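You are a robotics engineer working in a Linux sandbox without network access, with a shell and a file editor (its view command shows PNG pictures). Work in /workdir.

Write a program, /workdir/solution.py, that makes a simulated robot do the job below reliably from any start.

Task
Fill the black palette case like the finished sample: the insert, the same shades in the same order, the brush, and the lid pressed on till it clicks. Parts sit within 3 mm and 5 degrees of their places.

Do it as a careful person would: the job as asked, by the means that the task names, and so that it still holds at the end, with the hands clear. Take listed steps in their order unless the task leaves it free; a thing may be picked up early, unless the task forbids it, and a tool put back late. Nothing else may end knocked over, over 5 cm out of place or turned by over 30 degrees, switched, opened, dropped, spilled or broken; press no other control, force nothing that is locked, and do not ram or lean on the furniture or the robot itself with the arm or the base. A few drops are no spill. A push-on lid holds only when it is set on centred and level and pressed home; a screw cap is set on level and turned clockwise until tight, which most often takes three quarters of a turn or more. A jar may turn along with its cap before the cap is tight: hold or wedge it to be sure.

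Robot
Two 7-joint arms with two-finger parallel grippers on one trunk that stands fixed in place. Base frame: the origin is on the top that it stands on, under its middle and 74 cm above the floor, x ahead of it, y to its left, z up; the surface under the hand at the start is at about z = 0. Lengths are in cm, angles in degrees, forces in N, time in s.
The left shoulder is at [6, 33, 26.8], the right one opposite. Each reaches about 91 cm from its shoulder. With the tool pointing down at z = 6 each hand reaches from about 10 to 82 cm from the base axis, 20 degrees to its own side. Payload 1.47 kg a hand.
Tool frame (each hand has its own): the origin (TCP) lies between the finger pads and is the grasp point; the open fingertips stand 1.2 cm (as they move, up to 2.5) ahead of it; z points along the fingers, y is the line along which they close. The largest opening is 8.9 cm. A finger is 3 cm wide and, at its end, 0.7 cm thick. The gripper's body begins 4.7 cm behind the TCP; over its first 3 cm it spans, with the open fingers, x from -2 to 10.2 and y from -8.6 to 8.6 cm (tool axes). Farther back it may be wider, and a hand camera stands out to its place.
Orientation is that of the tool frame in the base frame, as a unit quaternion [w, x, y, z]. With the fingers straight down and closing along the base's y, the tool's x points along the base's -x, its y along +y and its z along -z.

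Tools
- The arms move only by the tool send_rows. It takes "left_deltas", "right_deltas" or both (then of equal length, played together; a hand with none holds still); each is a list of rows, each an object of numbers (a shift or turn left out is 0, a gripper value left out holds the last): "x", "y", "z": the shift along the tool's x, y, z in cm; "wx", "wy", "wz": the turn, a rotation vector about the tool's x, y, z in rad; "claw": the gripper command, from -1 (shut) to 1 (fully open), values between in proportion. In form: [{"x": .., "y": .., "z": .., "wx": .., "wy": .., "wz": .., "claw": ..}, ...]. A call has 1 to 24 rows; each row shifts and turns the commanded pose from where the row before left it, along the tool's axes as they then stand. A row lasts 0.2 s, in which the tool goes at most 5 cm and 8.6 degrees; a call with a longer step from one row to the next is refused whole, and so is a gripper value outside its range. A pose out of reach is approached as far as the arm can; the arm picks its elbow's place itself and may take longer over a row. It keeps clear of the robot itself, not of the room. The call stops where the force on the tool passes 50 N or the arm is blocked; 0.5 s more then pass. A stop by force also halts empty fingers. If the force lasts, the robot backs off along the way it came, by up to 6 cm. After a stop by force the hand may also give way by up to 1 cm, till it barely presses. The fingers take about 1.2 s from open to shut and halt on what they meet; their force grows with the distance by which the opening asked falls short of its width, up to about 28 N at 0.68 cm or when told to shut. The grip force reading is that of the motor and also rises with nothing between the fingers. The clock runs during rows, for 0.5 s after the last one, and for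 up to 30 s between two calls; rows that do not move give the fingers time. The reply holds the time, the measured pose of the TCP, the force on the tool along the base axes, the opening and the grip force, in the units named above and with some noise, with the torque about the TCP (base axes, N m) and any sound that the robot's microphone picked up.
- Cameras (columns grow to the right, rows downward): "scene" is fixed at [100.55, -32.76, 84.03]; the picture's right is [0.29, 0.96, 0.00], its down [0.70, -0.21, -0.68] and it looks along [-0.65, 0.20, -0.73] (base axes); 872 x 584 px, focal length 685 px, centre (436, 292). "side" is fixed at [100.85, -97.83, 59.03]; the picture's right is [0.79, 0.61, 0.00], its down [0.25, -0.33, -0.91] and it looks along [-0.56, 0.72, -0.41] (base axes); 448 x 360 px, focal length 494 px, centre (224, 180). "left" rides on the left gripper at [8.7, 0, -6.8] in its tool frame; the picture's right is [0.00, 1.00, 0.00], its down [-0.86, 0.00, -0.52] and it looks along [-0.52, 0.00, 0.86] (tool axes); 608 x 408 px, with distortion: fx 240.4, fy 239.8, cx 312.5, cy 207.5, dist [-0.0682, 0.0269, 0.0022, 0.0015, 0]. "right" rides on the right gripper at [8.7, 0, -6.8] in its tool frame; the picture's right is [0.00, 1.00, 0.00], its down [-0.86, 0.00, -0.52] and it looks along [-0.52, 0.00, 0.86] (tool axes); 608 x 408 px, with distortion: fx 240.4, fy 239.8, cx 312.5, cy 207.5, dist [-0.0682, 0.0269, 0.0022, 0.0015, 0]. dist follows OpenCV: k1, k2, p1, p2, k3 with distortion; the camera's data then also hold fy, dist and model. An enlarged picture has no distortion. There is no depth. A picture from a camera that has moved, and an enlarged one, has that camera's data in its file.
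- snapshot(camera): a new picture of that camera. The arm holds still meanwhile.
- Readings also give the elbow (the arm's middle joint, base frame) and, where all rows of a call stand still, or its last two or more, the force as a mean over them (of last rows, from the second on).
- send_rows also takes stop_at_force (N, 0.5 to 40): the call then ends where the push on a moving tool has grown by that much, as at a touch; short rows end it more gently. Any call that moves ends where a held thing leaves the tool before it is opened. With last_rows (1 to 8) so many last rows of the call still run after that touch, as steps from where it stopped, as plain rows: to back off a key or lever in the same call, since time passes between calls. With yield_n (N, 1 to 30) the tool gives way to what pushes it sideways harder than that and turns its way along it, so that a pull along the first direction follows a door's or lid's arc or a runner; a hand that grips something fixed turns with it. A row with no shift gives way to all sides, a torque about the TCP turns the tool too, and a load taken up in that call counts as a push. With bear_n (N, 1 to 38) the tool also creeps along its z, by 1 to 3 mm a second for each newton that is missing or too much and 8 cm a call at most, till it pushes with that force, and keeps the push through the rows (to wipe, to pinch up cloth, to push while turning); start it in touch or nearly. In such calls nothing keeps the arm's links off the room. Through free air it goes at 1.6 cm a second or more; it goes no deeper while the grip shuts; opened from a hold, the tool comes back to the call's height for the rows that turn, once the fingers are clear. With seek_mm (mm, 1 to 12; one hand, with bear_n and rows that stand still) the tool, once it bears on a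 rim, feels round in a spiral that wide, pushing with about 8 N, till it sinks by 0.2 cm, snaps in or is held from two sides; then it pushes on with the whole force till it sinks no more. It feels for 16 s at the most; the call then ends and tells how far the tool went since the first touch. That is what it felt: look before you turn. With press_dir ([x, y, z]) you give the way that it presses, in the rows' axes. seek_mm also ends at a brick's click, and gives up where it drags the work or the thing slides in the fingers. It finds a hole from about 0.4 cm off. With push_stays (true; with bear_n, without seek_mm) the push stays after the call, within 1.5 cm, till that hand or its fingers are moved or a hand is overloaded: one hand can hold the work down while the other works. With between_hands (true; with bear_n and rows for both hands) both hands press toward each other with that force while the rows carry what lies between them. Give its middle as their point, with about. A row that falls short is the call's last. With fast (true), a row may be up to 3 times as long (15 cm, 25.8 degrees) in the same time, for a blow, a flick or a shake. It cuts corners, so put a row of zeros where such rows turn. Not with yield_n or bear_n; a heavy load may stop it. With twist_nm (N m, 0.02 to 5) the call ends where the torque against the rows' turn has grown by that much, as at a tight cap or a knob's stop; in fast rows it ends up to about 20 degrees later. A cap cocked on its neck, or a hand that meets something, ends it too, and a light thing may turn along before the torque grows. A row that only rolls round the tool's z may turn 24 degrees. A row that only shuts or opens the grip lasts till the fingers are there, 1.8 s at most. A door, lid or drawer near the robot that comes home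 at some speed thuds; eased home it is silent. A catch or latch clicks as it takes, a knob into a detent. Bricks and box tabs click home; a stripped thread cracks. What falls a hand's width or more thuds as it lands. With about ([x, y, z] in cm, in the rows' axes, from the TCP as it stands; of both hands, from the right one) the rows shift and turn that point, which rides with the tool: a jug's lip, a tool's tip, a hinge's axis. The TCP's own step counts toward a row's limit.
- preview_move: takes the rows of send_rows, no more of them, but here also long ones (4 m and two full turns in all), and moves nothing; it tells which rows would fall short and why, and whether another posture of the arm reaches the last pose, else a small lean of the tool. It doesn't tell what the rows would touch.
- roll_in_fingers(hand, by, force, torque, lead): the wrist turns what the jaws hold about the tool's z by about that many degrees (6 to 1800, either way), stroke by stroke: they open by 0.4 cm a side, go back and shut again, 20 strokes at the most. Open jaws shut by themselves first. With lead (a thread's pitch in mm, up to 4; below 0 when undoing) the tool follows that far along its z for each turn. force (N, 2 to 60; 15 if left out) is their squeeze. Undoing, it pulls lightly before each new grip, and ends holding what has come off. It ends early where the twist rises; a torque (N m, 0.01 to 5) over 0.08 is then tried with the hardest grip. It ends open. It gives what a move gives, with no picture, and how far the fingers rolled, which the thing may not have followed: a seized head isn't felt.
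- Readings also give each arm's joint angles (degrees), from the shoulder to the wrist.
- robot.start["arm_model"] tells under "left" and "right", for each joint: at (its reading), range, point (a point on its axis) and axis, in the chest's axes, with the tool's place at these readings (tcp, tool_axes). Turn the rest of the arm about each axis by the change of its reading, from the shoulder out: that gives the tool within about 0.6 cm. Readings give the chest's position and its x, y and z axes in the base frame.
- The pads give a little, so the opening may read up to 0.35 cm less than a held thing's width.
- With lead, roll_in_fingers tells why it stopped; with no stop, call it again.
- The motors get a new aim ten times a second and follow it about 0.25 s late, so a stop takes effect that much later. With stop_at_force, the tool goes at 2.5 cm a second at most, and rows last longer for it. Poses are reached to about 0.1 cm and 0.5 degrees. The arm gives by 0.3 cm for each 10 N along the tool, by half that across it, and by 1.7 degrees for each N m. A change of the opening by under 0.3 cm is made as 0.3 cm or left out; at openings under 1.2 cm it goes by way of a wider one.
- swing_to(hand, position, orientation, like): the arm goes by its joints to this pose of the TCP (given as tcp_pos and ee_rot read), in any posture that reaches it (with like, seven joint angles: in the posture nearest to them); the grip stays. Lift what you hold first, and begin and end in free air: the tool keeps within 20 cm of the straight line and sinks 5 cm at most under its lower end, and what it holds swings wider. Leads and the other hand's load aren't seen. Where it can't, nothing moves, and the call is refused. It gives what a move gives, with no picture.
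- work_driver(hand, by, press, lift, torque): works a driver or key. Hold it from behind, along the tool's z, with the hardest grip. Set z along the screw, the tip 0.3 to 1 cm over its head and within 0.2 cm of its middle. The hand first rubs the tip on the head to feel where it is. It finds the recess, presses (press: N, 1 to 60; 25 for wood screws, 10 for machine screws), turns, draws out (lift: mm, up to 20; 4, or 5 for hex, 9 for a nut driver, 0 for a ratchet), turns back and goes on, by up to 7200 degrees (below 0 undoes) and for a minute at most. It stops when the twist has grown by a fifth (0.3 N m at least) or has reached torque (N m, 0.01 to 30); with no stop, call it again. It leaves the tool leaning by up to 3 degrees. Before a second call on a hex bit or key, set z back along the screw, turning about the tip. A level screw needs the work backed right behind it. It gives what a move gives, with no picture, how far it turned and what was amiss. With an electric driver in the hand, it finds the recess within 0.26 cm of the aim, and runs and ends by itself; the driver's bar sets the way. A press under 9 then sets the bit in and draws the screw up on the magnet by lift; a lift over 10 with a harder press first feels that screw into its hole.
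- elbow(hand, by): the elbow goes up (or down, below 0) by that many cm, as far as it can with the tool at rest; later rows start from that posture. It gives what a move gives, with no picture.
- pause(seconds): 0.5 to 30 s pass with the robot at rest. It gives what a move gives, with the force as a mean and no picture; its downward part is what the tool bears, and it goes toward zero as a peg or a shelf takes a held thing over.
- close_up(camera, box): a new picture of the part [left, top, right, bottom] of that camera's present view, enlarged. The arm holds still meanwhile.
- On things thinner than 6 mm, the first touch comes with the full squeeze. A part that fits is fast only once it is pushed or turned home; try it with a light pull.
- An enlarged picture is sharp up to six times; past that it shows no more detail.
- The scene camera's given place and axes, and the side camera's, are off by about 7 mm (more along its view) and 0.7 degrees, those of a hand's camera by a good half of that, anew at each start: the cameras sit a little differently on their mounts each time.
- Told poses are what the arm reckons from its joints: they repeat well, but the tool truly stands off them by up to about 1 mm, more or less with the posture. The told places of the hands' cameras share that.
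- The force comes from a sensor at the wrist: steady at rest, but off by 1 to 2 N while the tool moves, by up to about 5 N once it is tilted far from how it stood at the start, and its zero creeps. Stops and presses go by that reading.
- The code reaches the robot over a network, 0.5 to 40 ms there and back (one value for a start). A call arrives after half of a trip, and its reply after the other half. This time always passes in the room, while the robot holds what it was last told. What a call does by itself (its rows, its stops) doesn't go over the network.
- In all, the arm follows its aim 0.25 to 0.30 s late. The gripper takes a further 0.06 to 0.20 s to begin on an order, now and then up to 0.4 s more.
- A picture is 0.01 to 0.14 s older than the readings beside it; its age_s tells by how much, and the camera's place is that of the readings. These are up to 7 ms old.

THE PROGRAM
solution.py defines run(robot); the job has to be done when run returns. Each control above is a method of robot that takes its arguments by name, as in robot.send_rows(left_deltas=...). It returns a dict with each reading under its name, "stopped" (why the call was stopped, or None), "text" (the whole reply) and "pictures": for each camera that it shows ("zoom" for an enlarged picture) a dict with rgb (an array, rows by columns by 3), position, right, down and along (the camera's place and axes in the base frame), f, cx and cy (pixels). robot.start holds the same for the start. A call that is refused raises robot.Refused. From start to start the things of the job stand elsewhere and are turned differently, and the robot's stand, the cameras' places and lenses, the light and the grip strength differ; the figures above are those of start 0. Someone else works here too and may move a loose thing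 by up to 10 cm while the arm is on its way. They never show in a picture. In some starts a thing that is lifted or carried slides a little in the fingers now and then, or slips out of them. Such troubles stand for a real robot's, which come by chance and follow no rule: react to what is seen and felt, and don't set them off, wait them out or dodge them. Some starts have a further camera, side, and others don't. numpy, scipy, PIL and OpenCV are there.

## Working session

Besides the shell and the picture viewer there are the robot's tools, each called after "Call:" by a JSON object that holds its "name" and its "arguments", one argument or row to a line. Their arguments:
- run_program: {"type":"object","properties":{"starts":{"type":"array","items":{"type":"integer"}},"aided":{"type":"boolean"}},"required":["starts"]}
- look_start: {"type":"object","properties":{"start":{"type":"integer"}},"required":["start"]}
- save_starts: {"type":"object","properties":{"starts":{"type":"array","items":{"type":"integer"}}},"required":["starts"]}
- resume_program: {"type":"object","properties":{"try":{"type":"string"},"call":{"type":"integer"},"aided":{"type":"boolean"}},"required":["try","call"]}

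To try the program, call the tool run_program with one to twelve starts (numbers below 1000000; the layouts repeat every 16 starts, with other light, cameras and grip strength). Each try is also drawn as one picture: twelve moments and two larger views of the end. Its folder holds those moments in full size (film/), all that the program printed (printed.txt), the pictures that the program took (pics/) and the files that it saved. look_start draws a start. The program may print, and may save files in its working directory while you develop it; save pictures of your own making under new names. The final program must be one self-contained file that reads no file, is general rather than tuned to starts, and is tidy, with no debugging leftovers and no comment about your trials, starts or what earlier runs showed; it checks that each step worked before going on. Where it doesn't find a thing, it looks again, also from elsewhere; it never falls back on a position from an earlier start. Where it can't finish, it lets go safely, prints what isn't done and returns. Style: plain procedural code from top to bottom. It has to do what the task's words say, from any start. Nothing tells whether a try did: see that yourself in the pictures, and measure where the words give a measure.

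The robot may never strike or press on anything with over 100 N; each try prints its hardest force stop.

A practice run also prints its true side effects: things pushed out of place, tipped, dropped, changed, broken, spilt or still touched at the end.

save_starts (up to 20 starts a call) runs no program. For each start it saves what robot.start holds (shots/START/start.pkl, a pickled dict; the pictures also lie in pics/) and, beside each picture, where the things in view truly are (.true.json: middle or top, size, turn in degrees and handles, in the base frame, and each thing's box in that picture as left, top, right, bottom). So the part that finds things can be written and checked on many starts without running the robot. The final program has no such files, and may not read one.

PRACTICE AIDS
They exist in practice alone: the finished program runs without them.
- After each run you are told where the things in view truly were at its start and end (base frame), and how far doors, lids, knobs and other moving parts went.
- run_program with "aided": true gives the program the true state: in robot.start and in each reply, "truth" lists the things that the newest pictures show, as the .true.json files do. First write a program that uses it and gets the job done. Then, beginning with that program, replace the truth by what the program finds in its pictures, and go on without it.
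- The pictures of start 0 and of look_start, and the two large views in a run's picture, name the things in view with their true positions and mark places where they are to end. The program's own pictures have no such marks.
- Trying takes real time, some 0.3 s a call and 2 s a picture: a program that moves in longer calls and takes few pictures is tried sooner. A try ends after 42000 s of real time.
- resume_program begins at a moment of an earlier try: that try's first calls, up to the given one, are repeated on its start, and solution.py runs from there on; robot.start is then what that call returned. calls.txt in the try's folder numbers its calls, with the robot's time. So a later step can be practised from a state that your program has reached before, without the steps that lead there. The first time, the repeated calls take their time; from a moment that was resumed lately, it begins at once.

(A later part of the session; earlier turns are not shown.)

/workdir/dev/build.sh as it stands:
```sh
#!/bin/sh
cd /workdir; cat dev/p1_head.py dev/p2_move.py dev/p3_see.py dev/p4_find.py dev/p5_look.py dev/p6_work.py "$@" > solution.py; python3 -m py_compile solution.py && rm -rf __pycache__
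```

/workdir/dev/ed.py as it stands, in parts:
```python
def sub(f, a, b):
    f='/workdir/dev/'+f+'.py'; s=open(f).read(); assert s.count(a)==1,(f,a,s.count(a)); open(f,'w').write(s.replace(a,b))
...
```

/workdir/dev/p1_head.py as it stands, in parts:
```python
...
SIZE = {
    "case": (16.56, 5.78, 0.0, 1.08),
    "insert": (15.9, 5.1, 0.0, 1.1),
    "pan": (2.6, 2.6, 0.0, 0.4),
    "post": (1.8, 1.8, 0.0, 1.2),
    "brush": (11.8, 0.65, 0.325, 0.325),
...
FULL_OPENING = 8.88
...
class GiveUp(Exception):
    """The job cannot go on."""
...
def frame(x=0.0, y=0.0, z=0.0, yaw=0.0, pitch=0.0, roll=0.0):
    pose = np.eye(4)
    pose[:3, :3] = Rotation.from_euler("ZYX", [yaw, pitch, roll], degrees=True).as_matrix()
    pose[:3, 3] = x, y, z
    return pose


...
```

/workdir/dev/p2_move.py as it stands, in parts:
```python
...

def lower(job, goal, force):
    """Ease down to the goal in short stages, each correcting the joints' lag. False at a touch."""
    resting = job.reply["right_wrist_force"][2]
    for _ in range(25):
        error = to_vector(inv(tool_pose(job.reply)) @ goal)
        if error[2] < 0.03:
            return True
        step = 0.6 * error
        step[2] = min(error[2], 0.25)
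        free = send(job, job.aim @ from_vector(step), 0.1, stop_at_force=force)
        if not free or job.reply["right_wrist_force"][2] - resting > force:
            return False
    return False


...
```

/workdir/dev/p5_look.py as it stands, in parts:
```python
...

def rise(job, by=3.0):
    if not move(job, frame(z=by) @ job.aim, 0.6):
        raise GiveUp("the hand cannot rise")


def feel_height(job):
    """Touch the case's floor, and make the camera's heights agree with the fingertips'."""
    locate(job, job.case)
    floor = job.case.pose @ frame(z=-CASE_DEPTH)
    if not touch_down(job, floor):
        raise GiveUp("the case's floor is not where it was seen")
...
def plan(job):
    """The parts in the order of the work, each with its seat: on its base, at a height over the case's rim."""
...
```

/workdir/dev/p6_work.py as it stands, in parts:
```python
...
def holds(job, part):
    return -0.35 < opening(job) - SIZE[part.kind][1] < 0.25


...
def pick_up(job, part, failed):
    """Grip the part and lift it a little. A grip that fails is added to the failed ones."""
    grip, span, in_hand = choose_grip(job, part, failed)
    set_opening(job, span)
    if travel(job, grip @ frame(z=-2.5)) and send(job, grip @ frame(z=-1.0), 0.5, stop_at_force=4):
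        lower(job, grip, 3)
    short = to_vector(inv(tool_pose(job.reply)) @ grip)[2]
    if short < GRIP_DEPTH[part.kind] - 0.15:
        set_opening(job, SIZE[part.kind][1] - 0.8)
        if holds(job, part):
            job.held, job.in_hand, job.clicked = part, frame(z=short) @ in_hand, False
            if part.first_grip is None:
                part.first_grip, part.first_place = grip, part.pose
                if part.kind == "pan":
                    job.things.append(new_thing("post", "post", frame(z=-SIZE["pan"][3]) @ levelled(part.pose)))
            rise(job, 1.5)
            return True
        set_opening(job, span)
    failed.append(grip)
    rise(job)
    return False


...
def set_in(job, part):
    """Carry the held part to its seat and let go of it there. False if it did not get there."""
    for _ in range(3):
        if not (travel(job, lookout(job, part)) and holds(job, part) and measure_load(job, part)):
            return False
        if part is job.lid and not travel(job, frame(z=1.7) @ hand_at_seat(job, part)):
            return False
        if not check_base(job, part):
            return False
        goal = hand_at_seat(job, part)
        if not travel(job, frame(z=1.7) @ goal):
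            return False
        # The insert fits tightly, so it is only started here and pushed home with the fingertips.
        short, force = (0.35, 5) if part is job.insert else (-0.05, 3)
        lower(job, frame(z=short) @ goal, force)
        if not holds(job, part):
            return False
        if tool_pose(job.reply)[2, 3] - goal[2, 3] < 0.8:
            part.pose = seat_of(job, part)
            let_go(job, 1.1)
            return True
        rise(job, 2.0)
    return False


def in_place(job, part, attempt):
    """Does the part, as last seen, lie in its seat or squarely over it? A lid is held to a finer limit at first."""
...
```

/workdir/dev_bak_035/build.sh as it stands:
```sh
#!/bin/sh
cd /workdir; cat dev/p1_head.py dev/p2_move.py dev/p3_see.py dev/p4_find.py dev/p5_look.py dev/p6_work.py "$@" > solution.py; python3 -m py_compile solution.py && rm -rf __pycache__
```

View /tmp/a.png

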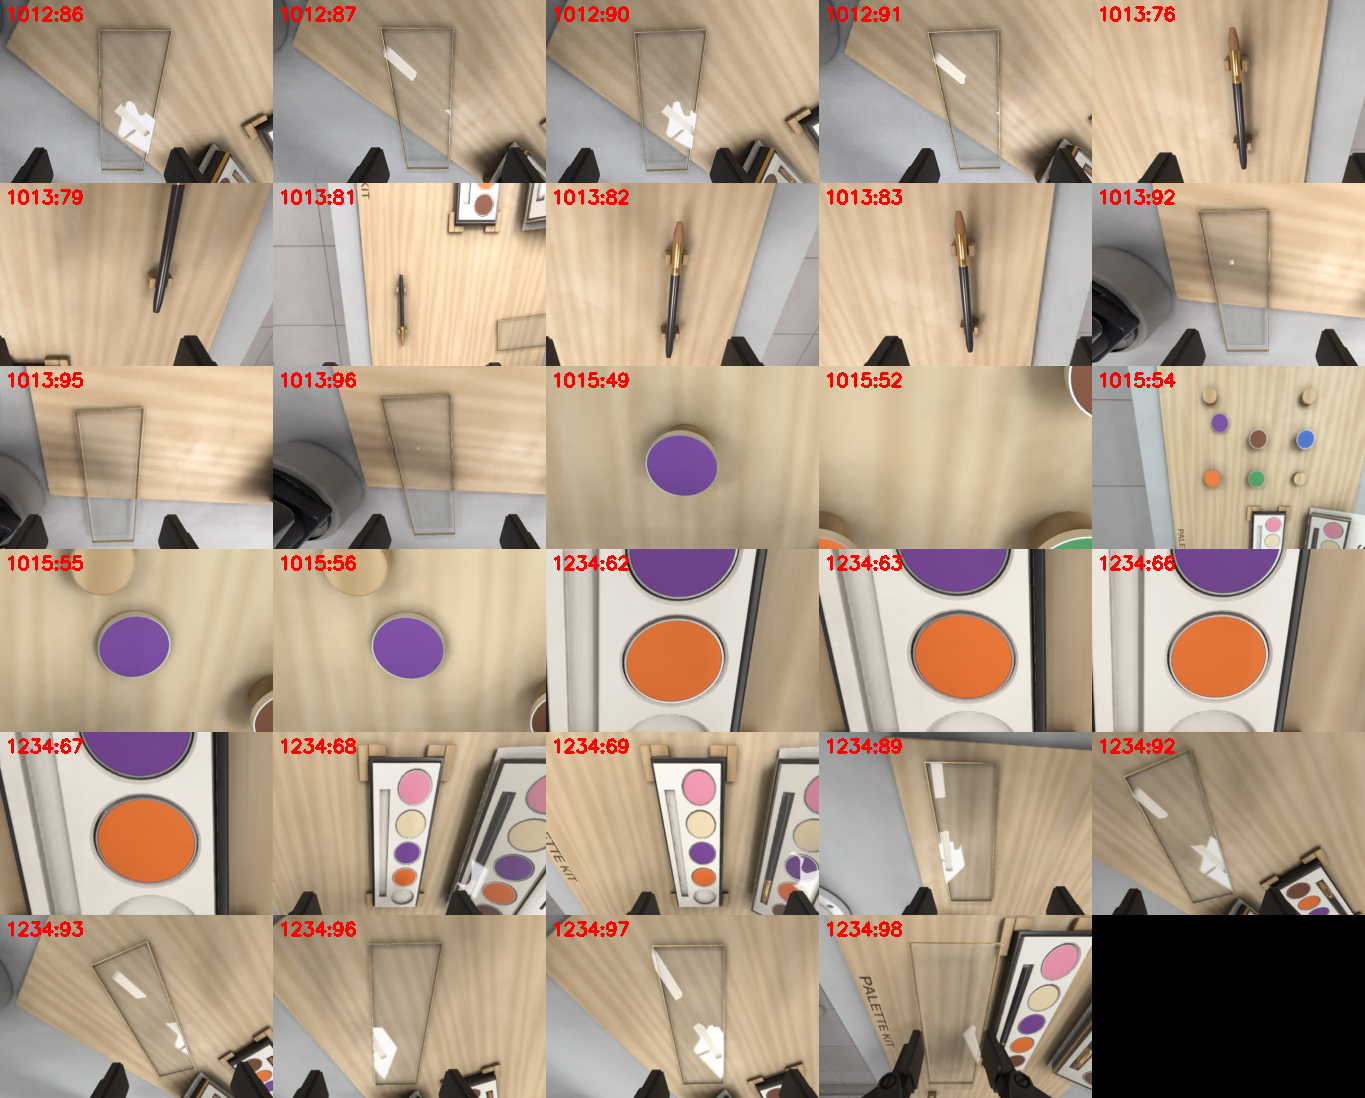

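Call:
{"name": "run_program", "arguments": {
  "starts": [1012,51234]
}}

```text
start 1012: the program ran to its end; ended at 424 s after 420 calls; force stops 0; side effects: none; picture: runs/036_start1012/film.png
truly, at the start (base frame, cm): palette insert middle [19.0, 5.9, 1.5], turned -66.0 degrees; pink eyeshadow middle [52.6, -37.2, 2.3], turned 135.0 degrees; cream eyeshadow middle [44.4, -29.1, 2.3], turned 135.0 degrees; purple eyeshadow middle [62.4, -27.3, 2.3], turned 135.0 degrees; orange eyeshadow middle [54.3, -19.2, 2.3], turned 135.0 degrees; brown eyeshadow middle [53.5, -28.3, 2.3], turned 135.0 degrees; eye brush middle [30.6, 6.6, 2.1], turned 135.0 degrees; palette lid middle [15.5, -11.2, 1.4], turned 89.0 degrees; blue eyeshadow middle [48.5, -33.2, 2.3], turned 135.0 degrees; green eyeshadow middle [49.4, -24.2, 2.3], turned 135.0 degrees; palette case middle [37.7, -16.0, 1.5], turned 135.0 degrees; palette kit board middle [38.4, -15.3, 1.1], turned 135.0 degrees; finished sample middle [30.1, -23.6, 3.9], turned 135.0 degrees
truly, at the end (base frame, cm): palette insert middle [37.8, -16.1, 1.9], turned 135.0 degrees; pink eyeshadow middle [41.7, -21.0, 2.2], turned 135.0 degrees; cream eyeshadow middle [39.5, -18.8, 2.2], turned 135.0 degrees; purple eyeshadow middle [37.2, -16.7, 2.2], turned 135.0 degrees; orange eyeshadow middle [54.3, -19.2, 2.3], turned 142.0 degrees; brown eyeshadow middle [53.5, -28.3, 2.3], turned 135.0 degrees; eye brush middle [30.6, 6.6, 2.1], turned 135.0 degrees; palette lid middle [15.5, -11.2, 1.4], turned 89.0 degrees; green eyeshadow middle [49.4, -24.2, 2.3], turned 135.0 degrees; blue eyeshadow middle [48.5, -33.2, 2.3], turned 135.0 degrees; palette case middle [37.8, -16.1, 1.5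], turned 135.0 degrees; palette kit board middle [38.4, -15.3, 1.1], turned 135.0 degrees; finished sample middle [30.1, -23.6, 3.9], turned 135.0 degrees
Stopped: the hand cannot rise. Not done: shade 4, shade 5, brush, lid.

start 51234: the program ran to its end; ended at 756 s after 735 calls; force stops 0; side effects: none; picture: runs/036_start51234/film.png
truly, at the start (base frame, cm): palette insert middle [25.0, 0.9, 1.5], turned 135.0 degrees; pink eyeshadow middle [52.6, -37.2, 2.3], turned 135.0 degrees; cream eyeshadow middle [44.4, -29.1, 2.3], turned 135.0 degrees; purple eyeshadow middle [62.4, -27.3, 2.3], turned 135.0 degrees; orange eyeshadow middle [54.3, -19.2, 2.3], turned 135.0 degrees; brown eyeshadow middle [53.5, -28.3, 2.3], turned 135.0 degrees; eye brush middle [30.6, 6.6, 2.1], turned 135.0 degrees; palette lid middle [15.7, -6.5, 1.4], turned -42.0 degrees; blue eyeshadow middle [48.5, -33.2, 2.3], turned 135.0 degrees; finished sample middle [30.1, -23.6, 3.9], turned 135.0 degrees; green eyeshadow middle [49.4, -24.2, 2.3], turned 135.0 degrees; palette case middle [37.7, -16.0, 1.5], turned 135.0 degrees; palette kit board middle [38.4, -15.3, 1.1], turned 135.0 degrees
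truly, at the end (base frame, cm): palette insert middle [37.8, -16.0, 1.8], turned 135.0 degrees; pink eyeshadow middle [41.7, -20.9, 2.2], turned 135.0 degrees; cream eyeshadow middle [39.4, -18.7, 2.2], turned 135.0 degrees; purple eyeshadow middle [37.3, -16.5, 2.2], turned 136.0 degrees; orange eyeshadow middle [35.1, -14.4, 2.2], turned 144.0 degrees; brown eyeshadow middle [32.9, -12.2, 2.2], turned -44.0 degrees; eye brush middle [39.1, -15.0, 2.3], turned 135.0 degrees; palette lid middle [37.8, -16.0, 2.5], turned 135.0 degrees; palette case middle [37.8, -16.0, 1.5], turned 135.0 degrees; finished sample middle [30.1, -23.6, 3.9], turned 135.0 degrees; palette kit board middle [38.4, -15.3, 1.1], turned 135.0 degrees; green eyeshadow middle [49.4, -24.2, 2.3], turned 135.0 degrees; blue eyeshadow middle [48.5, -33.2, 2.3], turned 135.0 degrees
Done: the case is filled like the sample and its lid has clicked shut.
```

```bash
cd /workdir && tail -32 runs/036_start1012/log.txt | cut -c1-330; python3 dev/audit.py '036_start51234'; grep -n -B6 -A3 "left the tool" runs/036_start51234/log.txt | cut -c1-300
```

```text
> locate insert
  open 8.88 -> 8.83 0.0 F [0.6, -0.2, 0.0] (35.11 -17.84 9.11 y-45.0 t0.3)
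  t394 send (38.87 -14.18 9.23 y-45.0 t0.0)  err [-0.01  0.03  0.02] [ 0.02 -0.26  0.02] F [0.4, -0.4, 0.1] w 8.83 
    fit#51 insert [55] from (37.70 -16.09 2.40 y135.0 t0.2) -> (37.69 -16.10 2.39 y135.0 t0.2) q1.00
  t396 send (35.74 -17.30 9.21 y-45.0 t0.0)  err [-0.01  0.03 -0.07] [-0.24 -0.27  0.02] F [0.4, 0.3, -0.3] w 8.83 
    fit#52 insert [55, 56] from (37.69 -16.10 2.39 y135.0 t0.2) -> (37.70 -16.10 2.41 y135.0 t0.2) q1.00
< locate insert  (37.70 -16.10 2.41 y135.0 t0.2) off seat (-0.12 -0.06 0.03 y0.1 t0.2) t397
> locate shade 4
  open 8.88 -> 8.83 0.0 F [0.6, -0.1, 0.0] (35.78 -17.28 9.12 y-45.0 t0.3)
  t400 send (35.74 -17.30 10.50 y-45.0 t0.0)  err [ 0.05  0.07 -0.01] [-0.13 -0.32  0.02] F [0.4, -0.3, 0.0] w 8.83 
  t402 send (55.37 -17.46 10.50 y-45.1 t0.0)  err [ 0.05 -0.08 -0.04] [ 0.02 -0.26  0.05] F [0.5, -0.2, 0.2] w 8.83 
  t404 send (55.37 -17.46 9.29 y-45.1 t0.0)  err [ 0.01  0.01 -0.07] [ 0.02 -0.26  0.05] F [0.5, -0.3, 0.1] w 8.83 
    fit#53 pan [57] from (54.20 -19.37 2.46 y0.0 t0.0) -> (54.17 -19.19 2.47 y-0.0 t0.2) q1.00
    shade [224. 118.  60.] [236. 132.  72.] 0.09 True
  t406 send (52.23 -20.39 9.30 y-45.1 t0.0)  err [-0.01  0.03 -0.08] [-0.09 -0.21  0.05] F [0.7, -0.2, 0.1] w 8.83 
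    fit#54 pan [57, 58] from (54.17 -19.19 2.47 y-0.0 t0.2) -> (54.18 -19.19 2.47 y-0.0 t0.1) q1.00
< locate shade 4  (54.18 -19.19 2.47 y-0.0 t0.1) t407
> pick_up shade 4 
  open 4.00 -> 4.0 0.0 F [0.6, -0.2, 0.1] (52.27 -20.38 9.21 y-45.0 t0.3)
  t411 send (54.18 -19.19 6.99 y-45.1 t0.0)  err [-0.05  0.02 -0.02] [0.04 0.11 0.05] F [0.7, 0.2, -0.1] w 4.0 
  t412 send (54.18 -19.19 5.49 y-45.1 t0.0) {'stop_at_force': 4} err [ 0.01  0.02 -0.06] [0.04 0.11 0.05] F [0.6, -0.2, 0.2] w 4.0 
  t413 send (54.17 -19.20 5.24 y-45.1 t0.1) {'stop_at_force': 3} err [ 0.02  0.02 -0.03] [0.07 0.17 0.08] F [0.6, -0.2, 0.3] w 3.96 
  t414 send (54.18 -19.21 4.99 y-45.1 t0.1) {'stop_at_force': 3} err [ 0.01  0.07 -0.01] [0.1  0.23 0.11] F [0.5, -0.2, 0.2] w 4.0 
  t416 send (54.15 -19.23 4.74 y-45.2 t0.2) {'stop_at_force': 3} err [0.01 0.08 0.01] [0.12 0.3  0.14] F [0.6, -0.3, 0.2] w 4.0 
  t417 send (54.14 -19.24 4.49 y-45.2 t0.3) {'stop_at_force': 3} err [0.01 0.04 0.  ] [-0.07 -0.17  0.17] F [0.4, -0.1, 0.1] w 4.0 
  open 1.80 -> 2.6 22.0 F [0.5, -0.1, 0.2] (54.16 -19.21 4.48 y-45.0 t0.5)
  t421 send (54.14 -19.24 5.99 y-45.2 t0.3)  err [ 0.01  0.02 -0.04] [-0.07 -0.17  0.17] F [0.4, -0.4, 0.0] w 1.83 stopped in row 3 (right hand): the held thing left the tool; the commanded pose is now the measured one
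> put_back 
  t423 send (54.15 -19.22 8.95 y-45.0 t0.5)  err [-0.01 -0.01 -0.04] [-0. -0.  0.] F [0.5, -0.3, -0.1] w 1.83 
< put_back  False  t423
  t424 send (54.15 -19.22 22.00 y-45.0 t0.5)  err [ 0.03 -0.08 -0.04] [-0. -0.  0.] F [0.5, -0.3, -0.4] w 1.83 
cpu 39.163521523
036_start51234 | pans max xy 0.11 z 0.07 t 0.3 | relF 0.5 0.3 0.4 0.7 0.6 0.3 0.5 0.9 |  | locate lid: 6 fits; SLIP in set_in lid; set_in lid False  t663; locate lid: 7 fits
612-  t652 send (15.76 -6.59 3.42 y137.6 t0.2) {'stop_at_force': 3} err [-0.01  0.03 -0.09] [ 0.18  0.03 -0.26] F [0.7, 0.5, 0.1] w 7.25 
613-  open 5.00 -> 5.8 27.5 F [0.6, 0.4, 0.0] (15.73 -6.61 3.34 y137.3 t0.2)
614-  t656 send (15.76 -6.59 4.92 y137.6 t0.2)  err [-0.02  0.05 -0.09] [ 0.18  0.03 -0.26] F [0.7, 0.4, -0.5] w 5.8 
615-< pick_up lid  True (0.00 -0.00 1.88 y0.0 t0.3) t656
616-> set_in lid
617-  t658 send (15.76 -6.59 9.26 y137.6 t0.2)  err [-0.02 -0.01 -0.08] [ 0.18  0.03 -0.26] F [0.6, 0.4, -0.6] w 5.8 
618:  t663 send (42.59 -10.02 9.26 y-44.9 t0.0)  err [ 1.9  -0.81 -0.03] [ 0.11 -0.04 14.07] F [0.6, 0.4, -0.1] w 4.99 stopped in row 22 (right hand): the held thing left the tool; the commanded pose is now the measured one
619-< set_in lid False  t663
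620-> put_back 
621-  t665 send (40.55 -9.74 12.23 y-30.9 t0.1)  err [-0.    0.    0.02] [-0.14 -0.08 -0.  ] F [0.8, 0.3, 0.0] w 4.99 
```

```bash
cd /workdir && cat dev/chaos.py; cat dev/ed.py; grep -h "left the tool" runs/0[23]*/log.txt | cut -c1-320 | tail -30
```

```text
# ---- forced drops (development only)
_CH = SimpleNamespace(rng=None, dropped={}, armed=None, p=0.75)
_set_in0 = set_in
def set_in(job, part):
    if _CH.rng is None: _CH.rng = np.random.default_rng(int(job.lens['rgb'].sum()) % 100000)
    if part.name not in _CH.dropped:
        _CH.dropped[part.name] = True
        if _CH.rng.random() < _CH.p: _CH.armed = part
    try: return _set_in0(job, part)
    finally: _CH.armed = None
_play0 = play
def play(job, rows, **o):
    part = _CH.armed
    if part is not None and job.held is part and sum(np.hypot(r.get('x', 0), r.get('y', 0)) for r in rows) > 5:
        _CH.armed = None
        w = SIZE[part.kind][1]; k = int(_CH.rng.integers(0, len(rows)))
        rows = [dict(r) for r in rows[:k + 3]]
        rows[k]['claw'] = float(2 * (w + 1.6) / FULL_OPENING - 1)
        _play0(job, rows); job.robot.pause(seconds=0.5)
        _play0(job, [{'claw': float(max(-1, 2 * (w - 0.8) / FULL_OPENING - 1))}]); job.reply = job.robot.pause(seconds=0.5)
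        job.reply['stopped'] = 'forced: the held thing left the tool at row %d' % k
        return
    _play0(job, rows, **o)
def sub(f, a, b):
    f='/workdir/dev/'+f+'.py'; s=open(f).read(); assert s.count(a)==1,(f,a,s.count(a)); open(f,'w').write(s.replace(a,b))
def block(f, start, end, new):
    f='/workdir/dev/'+f+'.py'; s=open(f).read(); assert s.count(start)==1,(f,start); i=s.index(start); j=s.index(end,i) if end else len(s); open(f,'w').write(s[:i]+new+s[j:])
  t817 send (42.22 -18.33 6.04 y135.1 t0.2)  err [-2.06 -0.91  0.04] [ 0.17  0.25 -0.04] F [-0.2, -0.3, -0.4] w 0.0 forced: the held thing left the tool at row 6
  t1245 send (34.23 3.03 6.19 y135.0 t0.0)  err [ 4.83 -1.2  -0.02] [ -0.06   0.15 -38.87] F [0.4, -0.7, -0.2] w 0.0 stopped in row 19 (right hand): the held thing left the tool; the commanded pose is now the measured one
  t167 send (43.81 -11.21 6.18 y135.0 t0.0)  err [-0.04 -0.04  0.09] [0.19 0.17 0.23] F [-0.2, 0.5, 0.3] w 4.32 forced: the held thing left the tool at row 8
  t283 send (41.50 -20.86 6.05 y-45.0 t0.0)  err [-9.66 -1.94 -0.  ] [-0.15 -0.06  0.35] F [-0.2, 0.4, 0.2] w 1.77 forced: the held thing left the tool at row 1
  t172 send (43.90 -10.73 6.24 y135.1 t0.0)  err [-4.86  1.12 -0.05] [ 0.02 -0.26 -0.03] F [-0.1, -0.1, 0.4] w 4.37 forced: the held thing left the tool at row 4
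  t296 send (41.58 -21.02 6.09 y-44.9 t0.0)  err [-9.65 -1.93  0.01] [-0.04 -0.11  0.26] F [0.1, -0.3, 0.1] w 1.76 forced: the held thing left the tool at row 1
  t423 send (39.38 -18.84 7.32 y-44.9 t0.0)  err [-2.18 -0.7  -0.01] [-0.04 -0.11 -0.  ] F [0.1, -0.5, 0.2] w 1.76 forced: the held thing left the tool at row 1
  t577 send (37.22 -16.69 6.09 y-44.9 t0.0)  err [-2.3   0.91  0.03] [-0.26 -0.02 -0.37] F [-0.1, -0.1, 0.4] w 1.76 forced: the held thing left the tool at row 7
  t753 send (32.97 -12.29 6.09 y135.0 t0.0)  err [-21.74  -6.46  -0.08] [   0.      0.   -156.55] F [0.1, -0.1, 0.2] w 1.76 forced: the held thing left the tool at row 0
  t966 send (43.05 -10.04 7.60 y-44.9 t0.0)  err [ 1.58 -1.24  0.06] [0.03 0.36 7.45] F [0.1, 0.1, 0.3] w 5.03 forced: the held thing left the tool at row 10
  t168 send (42.69 -10.02 6.19 y-45.1 t0.0)  err [ 6.36 10.59 -0.01] [-0.55 -0.04 71.2 ] F [-0.2, 0.5, 0.1] w 4.35 forced: the held thing left the tool at row 7
  t290 send (41.45 -21.13 6.06 y-45.0 t0.0)  err [ 0.05 -0.02 -0.02] [-0.09 -0.21 -0.06] F [-0.3, 0.3, 0.3] w 1.76 forced: the held thing left the tool at row 6
  t468 send (37.10 -16.76 6.06 y-45.0 t0.0)  err [-4.58  1.84  0.01] [ 0.11 -0.04  0.23] F [-0.6, 0.4, 1.0] w 1.76 forced: the held thing left the tool at row 6
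  t582 send (34.93 -14.58 6.06 y-45.0 t0.0)  err [-4.28  2.49 -0.08] [-0.32  0.13 -0.04] F [-0.3, 0.0, 1.2] w 1.76 forced: the held thing left the tool at row 3
  t700 send (32.75 -12.41 6.06 y135.0 t0.0)  err [-19.74  -8.73  -0.15] [   0.29   -0.12 -148.91] F [-0.1, 0.2, 0.3] w 1.76 forced: the held thing left the tool at row 1
  t164 send (43.98 -10.67 6.17 y135.0 t0.0)  err [ 0.05 -0.01  0.03] [-0.04 -0.11 -0.54] F [-0.6, 0.1, 0.1] w 4.32 forced: the held thing left the tool at row 8
  t340 send (39.28 -18.62 7.47 y-45.0 t0.0)  err [ 0.08 -0.06 -0.02] [-0.04 -0.11  0.21] F [-0.2, -0.4, -0.1] w 1.75 forced: the held thing left the tool at row 2
  t454 send (37.13 -16.42 6.06 y-44.9 t0.0)  err [-10.68   4.18   0.02] [-0.06  0.15  0.26] F [-0.4, -0.1, 0.2] w 1.75 forced: the held thing left the tool at row 4
  t597 send (34.98 -14.22 6.06 y-45.0 t0.0)  err [-1.83  1.15  0.02] [-0.11  0.04 -0.06] F [-0.2, -0.3, 0.3] w 1.75 forced: the held thing left the tool at row 5
  t165 send (42.44 -9.69 6.14 y-45.2 t0.0)  err [0.06 0.02 0.03] [ 0.38 -0.28 -0.17] F [0.6, -0.3, 0.0] w 4.36 forced: the held thing left the tool at row 8
  t283 send (41.46 -21.22 6.01 y-45.2 t0.0)  err [-4.78 -0.86 -0.03] [ 0.11 -0.04 -0.07] F [0.2, -0.4, -0.2] w 1.76 forced: the held thing left the tool at row 3
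  t466 send (37.16 -16.73 6.01 y-45.2 t0.0)  err [-9.18  3.88  0.03] [ 0.17 -0.19 -0.31] F [0.1, 0.3, 0.1] w 1.8 forced: the held thing left the tool at row 4
  t588 send (35.08 -14.48 6.01 y-45.2 t0.0)  err [-2.16  1.32 -0.01] [ 0.32 -0.13 -0.08] F [-0.3, 0.1, 0.4] w 1.76 forced: the held thing left the tool at row 4
  t705 send (32.91 -12.31 6.01 y134.8 t0.0)  err [ -7.19 -14.17   0.11] [  -0.25    0.1  -109.71] F [-0.1, 0.7, 0.1] w 1.76 forced: the held thing left the tool at row 6
  t914 send (42.52 -9.63 8.95 y-45.2 t0.0)  err [ 1.63 -1.58  0.08] [-0.13 -0.32  7.71] F [-0.5, 0.9, -0.5] w 5.04 forced: the held thing left the tool at row 7
  t681 send (10.60 -8.47 6.91 y52.3 t0.2)  err [ 0.11  0.03 -0.  ] [-0.08 -0.14 -0.13] F [0.2, -0.2, -0.2] w 4.88 stopped in row 3 (right hand): the held thing left the tool; the commanded pose is now the measured one
  t671 send (27.12 -14.19 9.24 y45.6 t0.6)  err [ 0.12 -0.05  0.05] [-0.36  0.32 -0.09] F [-0.6, -0.2, -0.3] w 4.93 stopped in row 5 (right hand): the held thing left the tool; the commanded pose is now the measured one
  t664 send (42.95 -9.68 8.94 y-44.9 t0.0)  err [ 6.47 12.05 -0.03] [ 0.29  0.02 97.63] F [-0.3, 0.2, -0.5] w 5.04 stopped in row 11 (right hand): the held thing left the tool; the commanded pose is now the measured one
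  t421 send (54.14 -19.24 5.99 y-45.2 t0.3)  err [ 0.01  0.02 -0.04] [-0.07 -0.17  0.17] F [0.4, -0.4, 0.0] w 1.83 stopped in row 3 (right hand): the held thing left the tool; the commanded pose is now the measured one
  t663 send (42.59 -10.02 9.26 y-44.9 t0.0)  err [ 1.9  -0.81 -0.03] [ 0.11 -0.04 14.07] F [0.6, 0.4, -0.1] w 4.99 stopped in row 22 (right hand): the held thing left the tool; the commanded pose is now the measured one
```

```bash
cd /workdir && python3 - <<'E'
exec(open('/workdir/dev/ed.py').read())
sub('p5_look', '''def rise(job, by=3.0):
    if not move(job, frame(z=by) @ job.aim, 0.6):
        raise GiveUp("the hand cannot rise")


''', '')
sub('p2_move', '''def lower(job, goal, force):''', '''def rise(job, by=3.0):
    """Go straight up, and go on when it was only a load slipping out that stopped the arm."""
    goal = frame(z=by) @ job.aim
    if move(job, goal, 0.6):
        return
    if not ("left the tool" in str(job.reply["stopped"]) and move(job, goal, 0.6)):
        raise GiveUp("the hand cannot rise")


def lower(job, goal, force):''')
sub('p6_work', '''            rise(job, 1.5)
            return True
''', '''            rise(job, 1.5)
            return holds(job, part)
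''')
sub('p6_work', '''        rise(job, 2.0)
    return False
''', '''        rise(job, 2.0)
        if not holds(job, part):
            return False
    return False
''')
E
cat > dev/chaos2.py <<'E'


# ---- forced slips in the first lift and while lowering (development only)
_CH = SimpleNamespace(rng=None, plan={})
_play0 = play
def play(job, rows, **o):
    part = job.held
    if _CH.rng is None: _CH.rng = np.random.default_rng(int(job.lens['rgb'].sum()) % 100000)
    if part is not None and not any('claw' in r for r in rows) and holds(job, part):
        todo = _CH.plan.setdefault(id(part), [s for s in ('lift', 'lower') if _CH.rng.random() < 0.6])
        dz = sum(r.get('z', 0) for r in rows)
        stage = 'lift' if -1.6 < dz < -1.4 else 'lower' if 'stop_at_force' in o and _CH.rng.random() < 0.35 else None
        if stage in todo:
            todo.remove(stage); w = SIZE[part.kind][1]
            _play0(job, rows)
            _play0(job, [{'claw': float(2 * (w + 1.6) / FULL_OPENING - 1)}]); job.robot.pause(seconds=0.5)
            _play0(job, [{'claw': float(max(-1, 2 * (w - 0.8) / FULL_OPENING - 1))}]); job.reply = job.robot.pause(seconds=0.5)
            job.reply['stopped'] = 'forced in %s: the held thing left the tool' % stage
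            return
    _play0(job, rows, **o)
E
dev/build.sh dev/debug.py dev/chaos2.py && python3 - <<'E'
# offline check of rise with a stub arm
import runpy
from types import SimpleNamespace
src=''.join(open(f'/workdir/dev/{n}.py').read() for n in ('p1_head','p2_move'))
G={}; exec(src,G)
for stops in ([None],['the held thing left the tool',None],['force'],['the held thing left the tool','force']):
    job=SimpleNamespace(aim=G['frame'](),reply={}); it=iter(stops)
    def move(job,goal,step): job.reply['stopped']=next(it); return job.reply['stopped'] is None
    G['move']=move
    try: G['rise'](job); print(stops,'ok')
    except G['GiveUp'] as e: print(stops,'gave up')
E
```

```text
[None] ok
['the held thing left the tool', None] ok
['force'] gave up
['the held thing left the tool', 'force'] gave up
```

Call:
{"name": "run_program", "arguments": {
  "starts": [1000,1001,1004,1008]
}}

```text
start 1000: the program ran to its end; ended at 930 s after 927 calls; force stops 0; side effects: none; picture: runs/037_start1000/film.png
truly, at the start (base frame, cm): palette insert middle [20.2, -1.5, 1.5], turned -3.0 degrees; pink eyeshadow middle [52.6, -37.2, 2.3], turned 135.0 degrees; cream eyeshadow middle [44.4, -29.1, 2.3], turned 135.0 degrees; purple eyeshadow middle [62.4, -27.3, 2.3], turned 135.0 degrees; orange eyeshadow middle [54.3, -19.2, 2.3], turned 135.0 degrees; brown eyeshadow middle [53.5, -28.3, 2.3], turned 135.0 degrees; eye brush middle [30.6, 6.6, 2.1], turned 135.0 degrees; palette lid middle [47.9, -5.5, 1.4], turned 105.0 degrees; blue eyeshadow middle [48.5, -33.2, 2.3], turned 135.0 degrees; finished sample middle [30.1, -23.6, 3.9], turned 135.0 degrees; palette kit board middle [38.4, -15.3, 1.1], turned 135.0 degrees; palette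 case middle [37.7, -16.0, 1.5], turned 135.0 degrees; green eyeshadow middle [49.4, -24.2, 2.3], turned 135.0 degrees
truly, at the end (base frame, cm): palette insert middle [37.6, -16.0, 1.9], turned 135.0 degrees; pink eyeshadow middle [41.4, -20.9, 2.2], turned 135.0 degrees; cream eyeshadow middle [39.2, -18.7, 2.2], turned 135.0 degrees; purple eyeshadow middle [37.0, -16.5, 2.2], turned 134.0 degrees; orange eyeshadow middle [34.8, -14.3, 2.2], turned 132.0 degrees; brown eyeshadow middle [32.6, -12.2, 2.2], turned -45.0 degrees; eye brush middle [38.7, -14.8, 2.3], turned 135.0 degrees; palette lid middle [37.6, -16.0, 2.5], turned -45.0 degrees; palette case middle [37.6, -16.0, 1.5], turned 135.0 degrees; finished sample middle [30.2, -23.6, 3.9], turned 135.0 degrees; palette kit board middle [38.4, -15.3, 1.1], turned 135.0 degrees; green eyeshadow middle [49.4, -24.1, 2.3], turned 135.0 degrees; blue eyeshadow middle [48.5, -33.2, 2.3], turned 135.0 degrees
Done: the case is filled like the sample and its lid has clicked shut.

start 1001: the program ran to its end; ended at 973 s after 1004 calls; force stops 0; side effects: none; picture: runs/037_start1001/film.png
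truly, at the start (base frame, cm): palette insert middle [40.1, -0.6, 1.5], turned -145.0 degrees; pink eyeshadow middle [52.6, -37.2, 2.3], turned 135.0 degrees; cream eyeshadow middle [44.4, -29.1, 2.3], turned 135.0 degrees; purple eyeshadow middle [62.4, -27.3, 2.3], turned 135.0 degrees; orange eyeshadow middle [54.3, -19.2, 2.3], turned 135.0 degrees; brown eyeshadow middle [53.5, -28.3, 2.3], turned 135.0 degrees; eye brush middle [30.6, 6.6, 2.1], turned 135.0 degrees; palette lid middle [17.6, -11.9, 1.4], turned 40.0 degrees; finished sample middle [30.1, -23.6, 3.9], turned 135.0 degrees; blue eyeshadow middle [48.5, -33.2, 2.3], turned 135.0 degrees; green eyeshadow middle [49.4, -24.2, 2.3], turned 135.0 degrees; palette case middle [37.7, -16.0, 1.5], turned 135.0 degrees; palette kit board middle [38.4, -15.3, 1.1], turned 135.0 degrees
truly, at the end (base frame, cm): palette insert middle [37.8, -16.1, 1.9], turned 135.0 degrees; pink eyeshadow middle [41.7, -21.0, 2.2], turned 138.0 degrees; cream eyeshadow middle [39.5, -18.8, 2.2], turned 136.0 degrees; purple eyeshadow middle [37.3, -16.6, 2.2], turned 136.0 degrees; orange eyeshadow middle [35.1, -14.4, 2.2], turned 134.0 degrees; brown eyeshadow middle [32.9, -12.3, 2.2], turned -47.0 degrees; eye brush middle [38.8, -14.8, 2.3], turned 135.0 degrees; palette lid middle [37.7, -16.1, 2.5], turned -45.0 degrees; palette case middle [37.7, -16.1, 1.5], turned 135.0 degrees; finished sample middle [30.2, -23.6, 3.9], turned 135.0 degrees; palette kit board middle [38.5, -15.3, 1.1], turned 135.0 degrees; green eyeshadow middle [49.4, -24.1, 2.3], turned 135.0 degrees; blue eyeshadow middle [48.6, -33.2, 2.3], turned 135.0 degrees
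Done: the case is filled like the sample and its lid has clicked shut.

start 1004: the program ran to its end; ended at 1039 s after 1036 calls; force stops 0; side effects: none; picture: runs/037_start1004/film.png
truly, at the start (base frame, cm): palette insert middle [32.0, -6.1, 1.5], turned 135.0 degrees; pink eyeshadow middle [59.6, -44.3, 2.3], turned 135.0 degrees; cream eyeshadow middle [51.5, -36.2, 2.3], turned 135.0 degrees; purple eyeshadow middle [69.5, -34.4, 2.3], turned 135.0 degrees; orange eyeshadow middle [61.4, -26.3, 2.3], turned 135.0 degrees; brown eyeshadow middle [60.5, -35.3, 2.3], turned 135.0 degrees; eye brush middle [37.7, -0.5, 2.1], turned 135.0 degrees; palette lid middle [25.3, -12.9, 1.4], turned 135.0 degrees; finished sample middle [37.2, -30.7, 3.9], turned 135.0 degrees; palette case middle [44.8, -23.1, 1.5], turned 135.0 degrees; palette kit board middle [45.5, -22.4, 1.1], turned 135.0 degrees; green eyeshadow middle [56.4, -31.2, 2.3], turned 135.0 degrees; blue eyeshadow middle [55.6, -40.3, 2.3], turned 135.0 degrees
truly, at the end (base frame, cm): palette insert middle [44.8, -23.0, 1.9], turned 135.0 degrees; pink eyeshadow middle [48.6, -28.0, 2.2], turned 135.0 degrees; cream eyeshadow middle [46.4, -25.7, 2.2], turned 134.0 degrees; purple eyeshadow middle [44.2, -23.6, 2.2], turned 135.0 degrees; orange eyeshadow middle [42.0, -21.4, 2.2], turned 134.0 degrees; brown eyeshadow middle [39.8, -19.2, 2.2], turned 135.0 degrees; eye brush middle [45.8, -21.8, 2.3], turned 135.0 degrees; palette lid middle [44.8, -23.1, 2.5], turned -45.0 degrees; palette case middle [44.8, -23.1, 1.5], turned 135.0 degrees; finished sample middle [37.2, -30.7, 3.9], turned 135.0 degrees; palette kit board middle [45.5, -22.4, 1.1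], turned 135.0 degrees; green eyeshadow middle [56.4, -31.2, 2.3], turned 135.0 degrees; blue eyeshadow middle [55.6, -40.3, 2.3], turned 135.0 degrees
Done: the case is filled like the sample and its lid has clicked shut.

start 1008: the program ran to its end; ended at 852 s after 869 calls; force stops 0; side effects: none; picture: runs/037_start1008/film.png
truly, at the start (base frame, cm): palette insert middle [22.3, 5.8, 1.5], turned -42.0 degrees; pink eyeshadow middle [52.6, -37.2, 2.3], turned 135.0 degrees; cream eyeshadow middle [44.4, -29.1, 2.3], turned 135.0 degrees; purple eyeshadow middle [62.4, -27.3, 2.3], turned 135.0 degrees; orange eyeshadow middle [54.3, -19.2, 2.3], turned 135.0 degrees; brown eyeshadow middle [53.5, -28.3, 2.3], turned 135.0 degrees; eye brush middle [30.6, 6.6, 2.1], turned 135.0 degrees; palette lid middle [13.7, -6.2, 1.4], turned 43.0 degrees; blue eyeshadow middle [48.5, -33.2, 2.3], turned 135.0 degrees; green eyeshadow middle [49.4, -24.2, 2.3], turned 135.0 degrees; finished sample middle [30.1, -23.6, 3.9], turned 135.0 degrees; palette case middle [37.7, -16.0, 1.5], turned 135.0 degrees; palette kit board middle [38.4, -15.3, 1.1], turned 135.0 degrees
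truly, at the end (base frame, cm): palette insert middle [37.8, -16.0, 1.9], turned 135.0 degrees; pink eyeshadow middle [41.5, -20.9, 2.2], turned 135.0 degrees; cream eyeshadow middle [39.4, -18.8, 2.2], turned 135.0 degrees; purple eyeshadow middle [37.2, -16.5, 2.2], turned 135.0 degrees; orange eyeshadow middle [35.0, -14.3, 2.2], turned 135.0 degrees; brown eyeshadow middle [32.9, -12.2, 2.2], turned -45.0 degrees; eye brush middle [38.9, -14.8, 2.3], turned 135.0 degrees; palette lid middle [37.7, -16.0, 2.5], turned -45.0 degrees; palette case middle [37.7, -16.0, 1.5], turned 135.0 degrees; finished sample middle [30.1, -23.6, 3.9], turned 135.0 degrees; palette kit board middle [38.4, -15.3, 1.1], turned 135.0 degrees; green eyeshadow middle [49.4, -24.2, 2.3], turned 135.0 degrees; blue eyeshadow middle [48.5, -33.2, 2.3], turned 135.0 degrees
Done: the case is filled like the sample and its lid has clicked shut.
```

```bash
cd /workdir && python3 dev/audit.py '037_*' | cut -c1-900; grep -c "forced in lift" runs/037_*/log.txt; grep -c "forced in lower" runs/037_*/log.txt; dev/build.sh dev/debug.py; grep -c _CH solution.py
```

```text
037_start1000 | pans max xy 0.22 z 0.09 t 0.9 | relF 0.6 0.6 0.7 0.7 0.7 |  | SLIP in pick_up insert; pick_up insert  False  t160; SLIP in set_in shade 2; set_in shade 2 False  t352; SLIP in set_in shade 3; set_in shade 3 False  t407; SLIP in set_in shade 4; set_in shade 4 False  t460; SLIP in pick_up shade 5; pick_up shade 5  False  t509; check_base shade 5 False  t551; set_in shade 5 False  t551; SLIP in pick_up brush; pick_up brush  False  t684; SLIP in pick_up lid; pick_up lid  False  t826
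037_start1001 | pans max xy 0.09 z 0.08 t 0.4 | relF 0.8 0.2 |  | SLIP in pick_up insert; pick_up insert  False  t157; SLIP in set_in insert; SLIP in set_in shade 1; set_in shade 1 False  t284; SLIP in pick_up shade 2; pick_up shade 2  False  t333; SLIP in set_in shade 2; set_in shade 2 False  t379; SLIP in pick_up shade 3; pick_up shade 3  False  t430; SLIP in set_in shade 3; set_in shade 3 False  t483; SLIP in pick_up shade 4; pick_up shade 4  False  t531; SLIP in set_in shade 4; set_in shade 4 False  t576; SLIP in pick_up shade 5; pick_up shade 5  False  t623; SLIP in set_in shade 5; set_in shade 5 False  t676; SLIP in pick_up brush; pick_up brush  False  t736; SLIP in set_in brush; set_in brush False  t792; SLIP in put_back; locate brush: 5 fits; SLIP in pick_up lid; pick_up lid  False  t878
037_start1004 | pans max xy 0.09 z 0.05 t 0.6 | relF 0.7 | lid 0.79 | unreach plan; SLIP in set_in insert; set_in insert False  t174; locate insert: 6 fits; SLIP in set_in shade 1; set_in shade 1 False  t255; SLIP in pick_up shade 2; pick_up shade 2  False  t308; SLIP in set_in shade 2; set_in shade 2 False  t356; SLIP in pick_up shade 3; pick_up shade 3  False  t405; SLIP in set_in shade 3; set_in shade 3 False  t454; SLIP in pick_up shade 4; pick_up shade 4  False  t504; SLIP in pick_up shade 5; pick_up shade 5  False  t603; SLIP in set_in shade 5; set_in shade 5 False  t651; SLIP in pick_up brush; pick_up brush  False  t712; SLIP in set_in brush; set_in brush False  t767; locate lid: 6 fits; SLIP in pick_up lid; pick_up lid  False  t860; SLIP in set_in lid; set_in lid False  t903; locate lid: 5 fits; SLIP in set_in lid; set_in lid False  t945; SLIP in set_in lid; set_in lid False  t10
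037_start1008 | pans max xy 0.09 z 0.07 t 0.3 | relF 0.1 0.3 0.3 |  | SLIP in pick_up insert; pick_up insert  False  t164; SLIP in set_in insert; SLIP in pick_up shade 3; pick_up shade 3  False  t402; SLIP in set_in shade 3; set_in shade 3 False  t448; SLIP in set_in shade 4; set_in shade 4 False  t507; SLIP in pick_up shade 5; pick_up shade 5  False  t556; SLIP in set_in shade 5; set_in shade 5 False  t607; SLIP in set_in brush; set_in brush False  t675; SLIP in pick_up lid; pick_up lid  False  t759; SLIP in set_in lid; set_in lid False  t810
runs/037_start1000/log.txt:4
runs/037_start1001/log.txt:7
runs/037_start1004/log.txt:6
runs/037_start1008/log.txt:4
runs/037_start1000/log.txt:3
runs/037_start1001/log.txt:7
runs/037_start1004/log.txt:7
runs/037_start1008/log.txt:6
0
```

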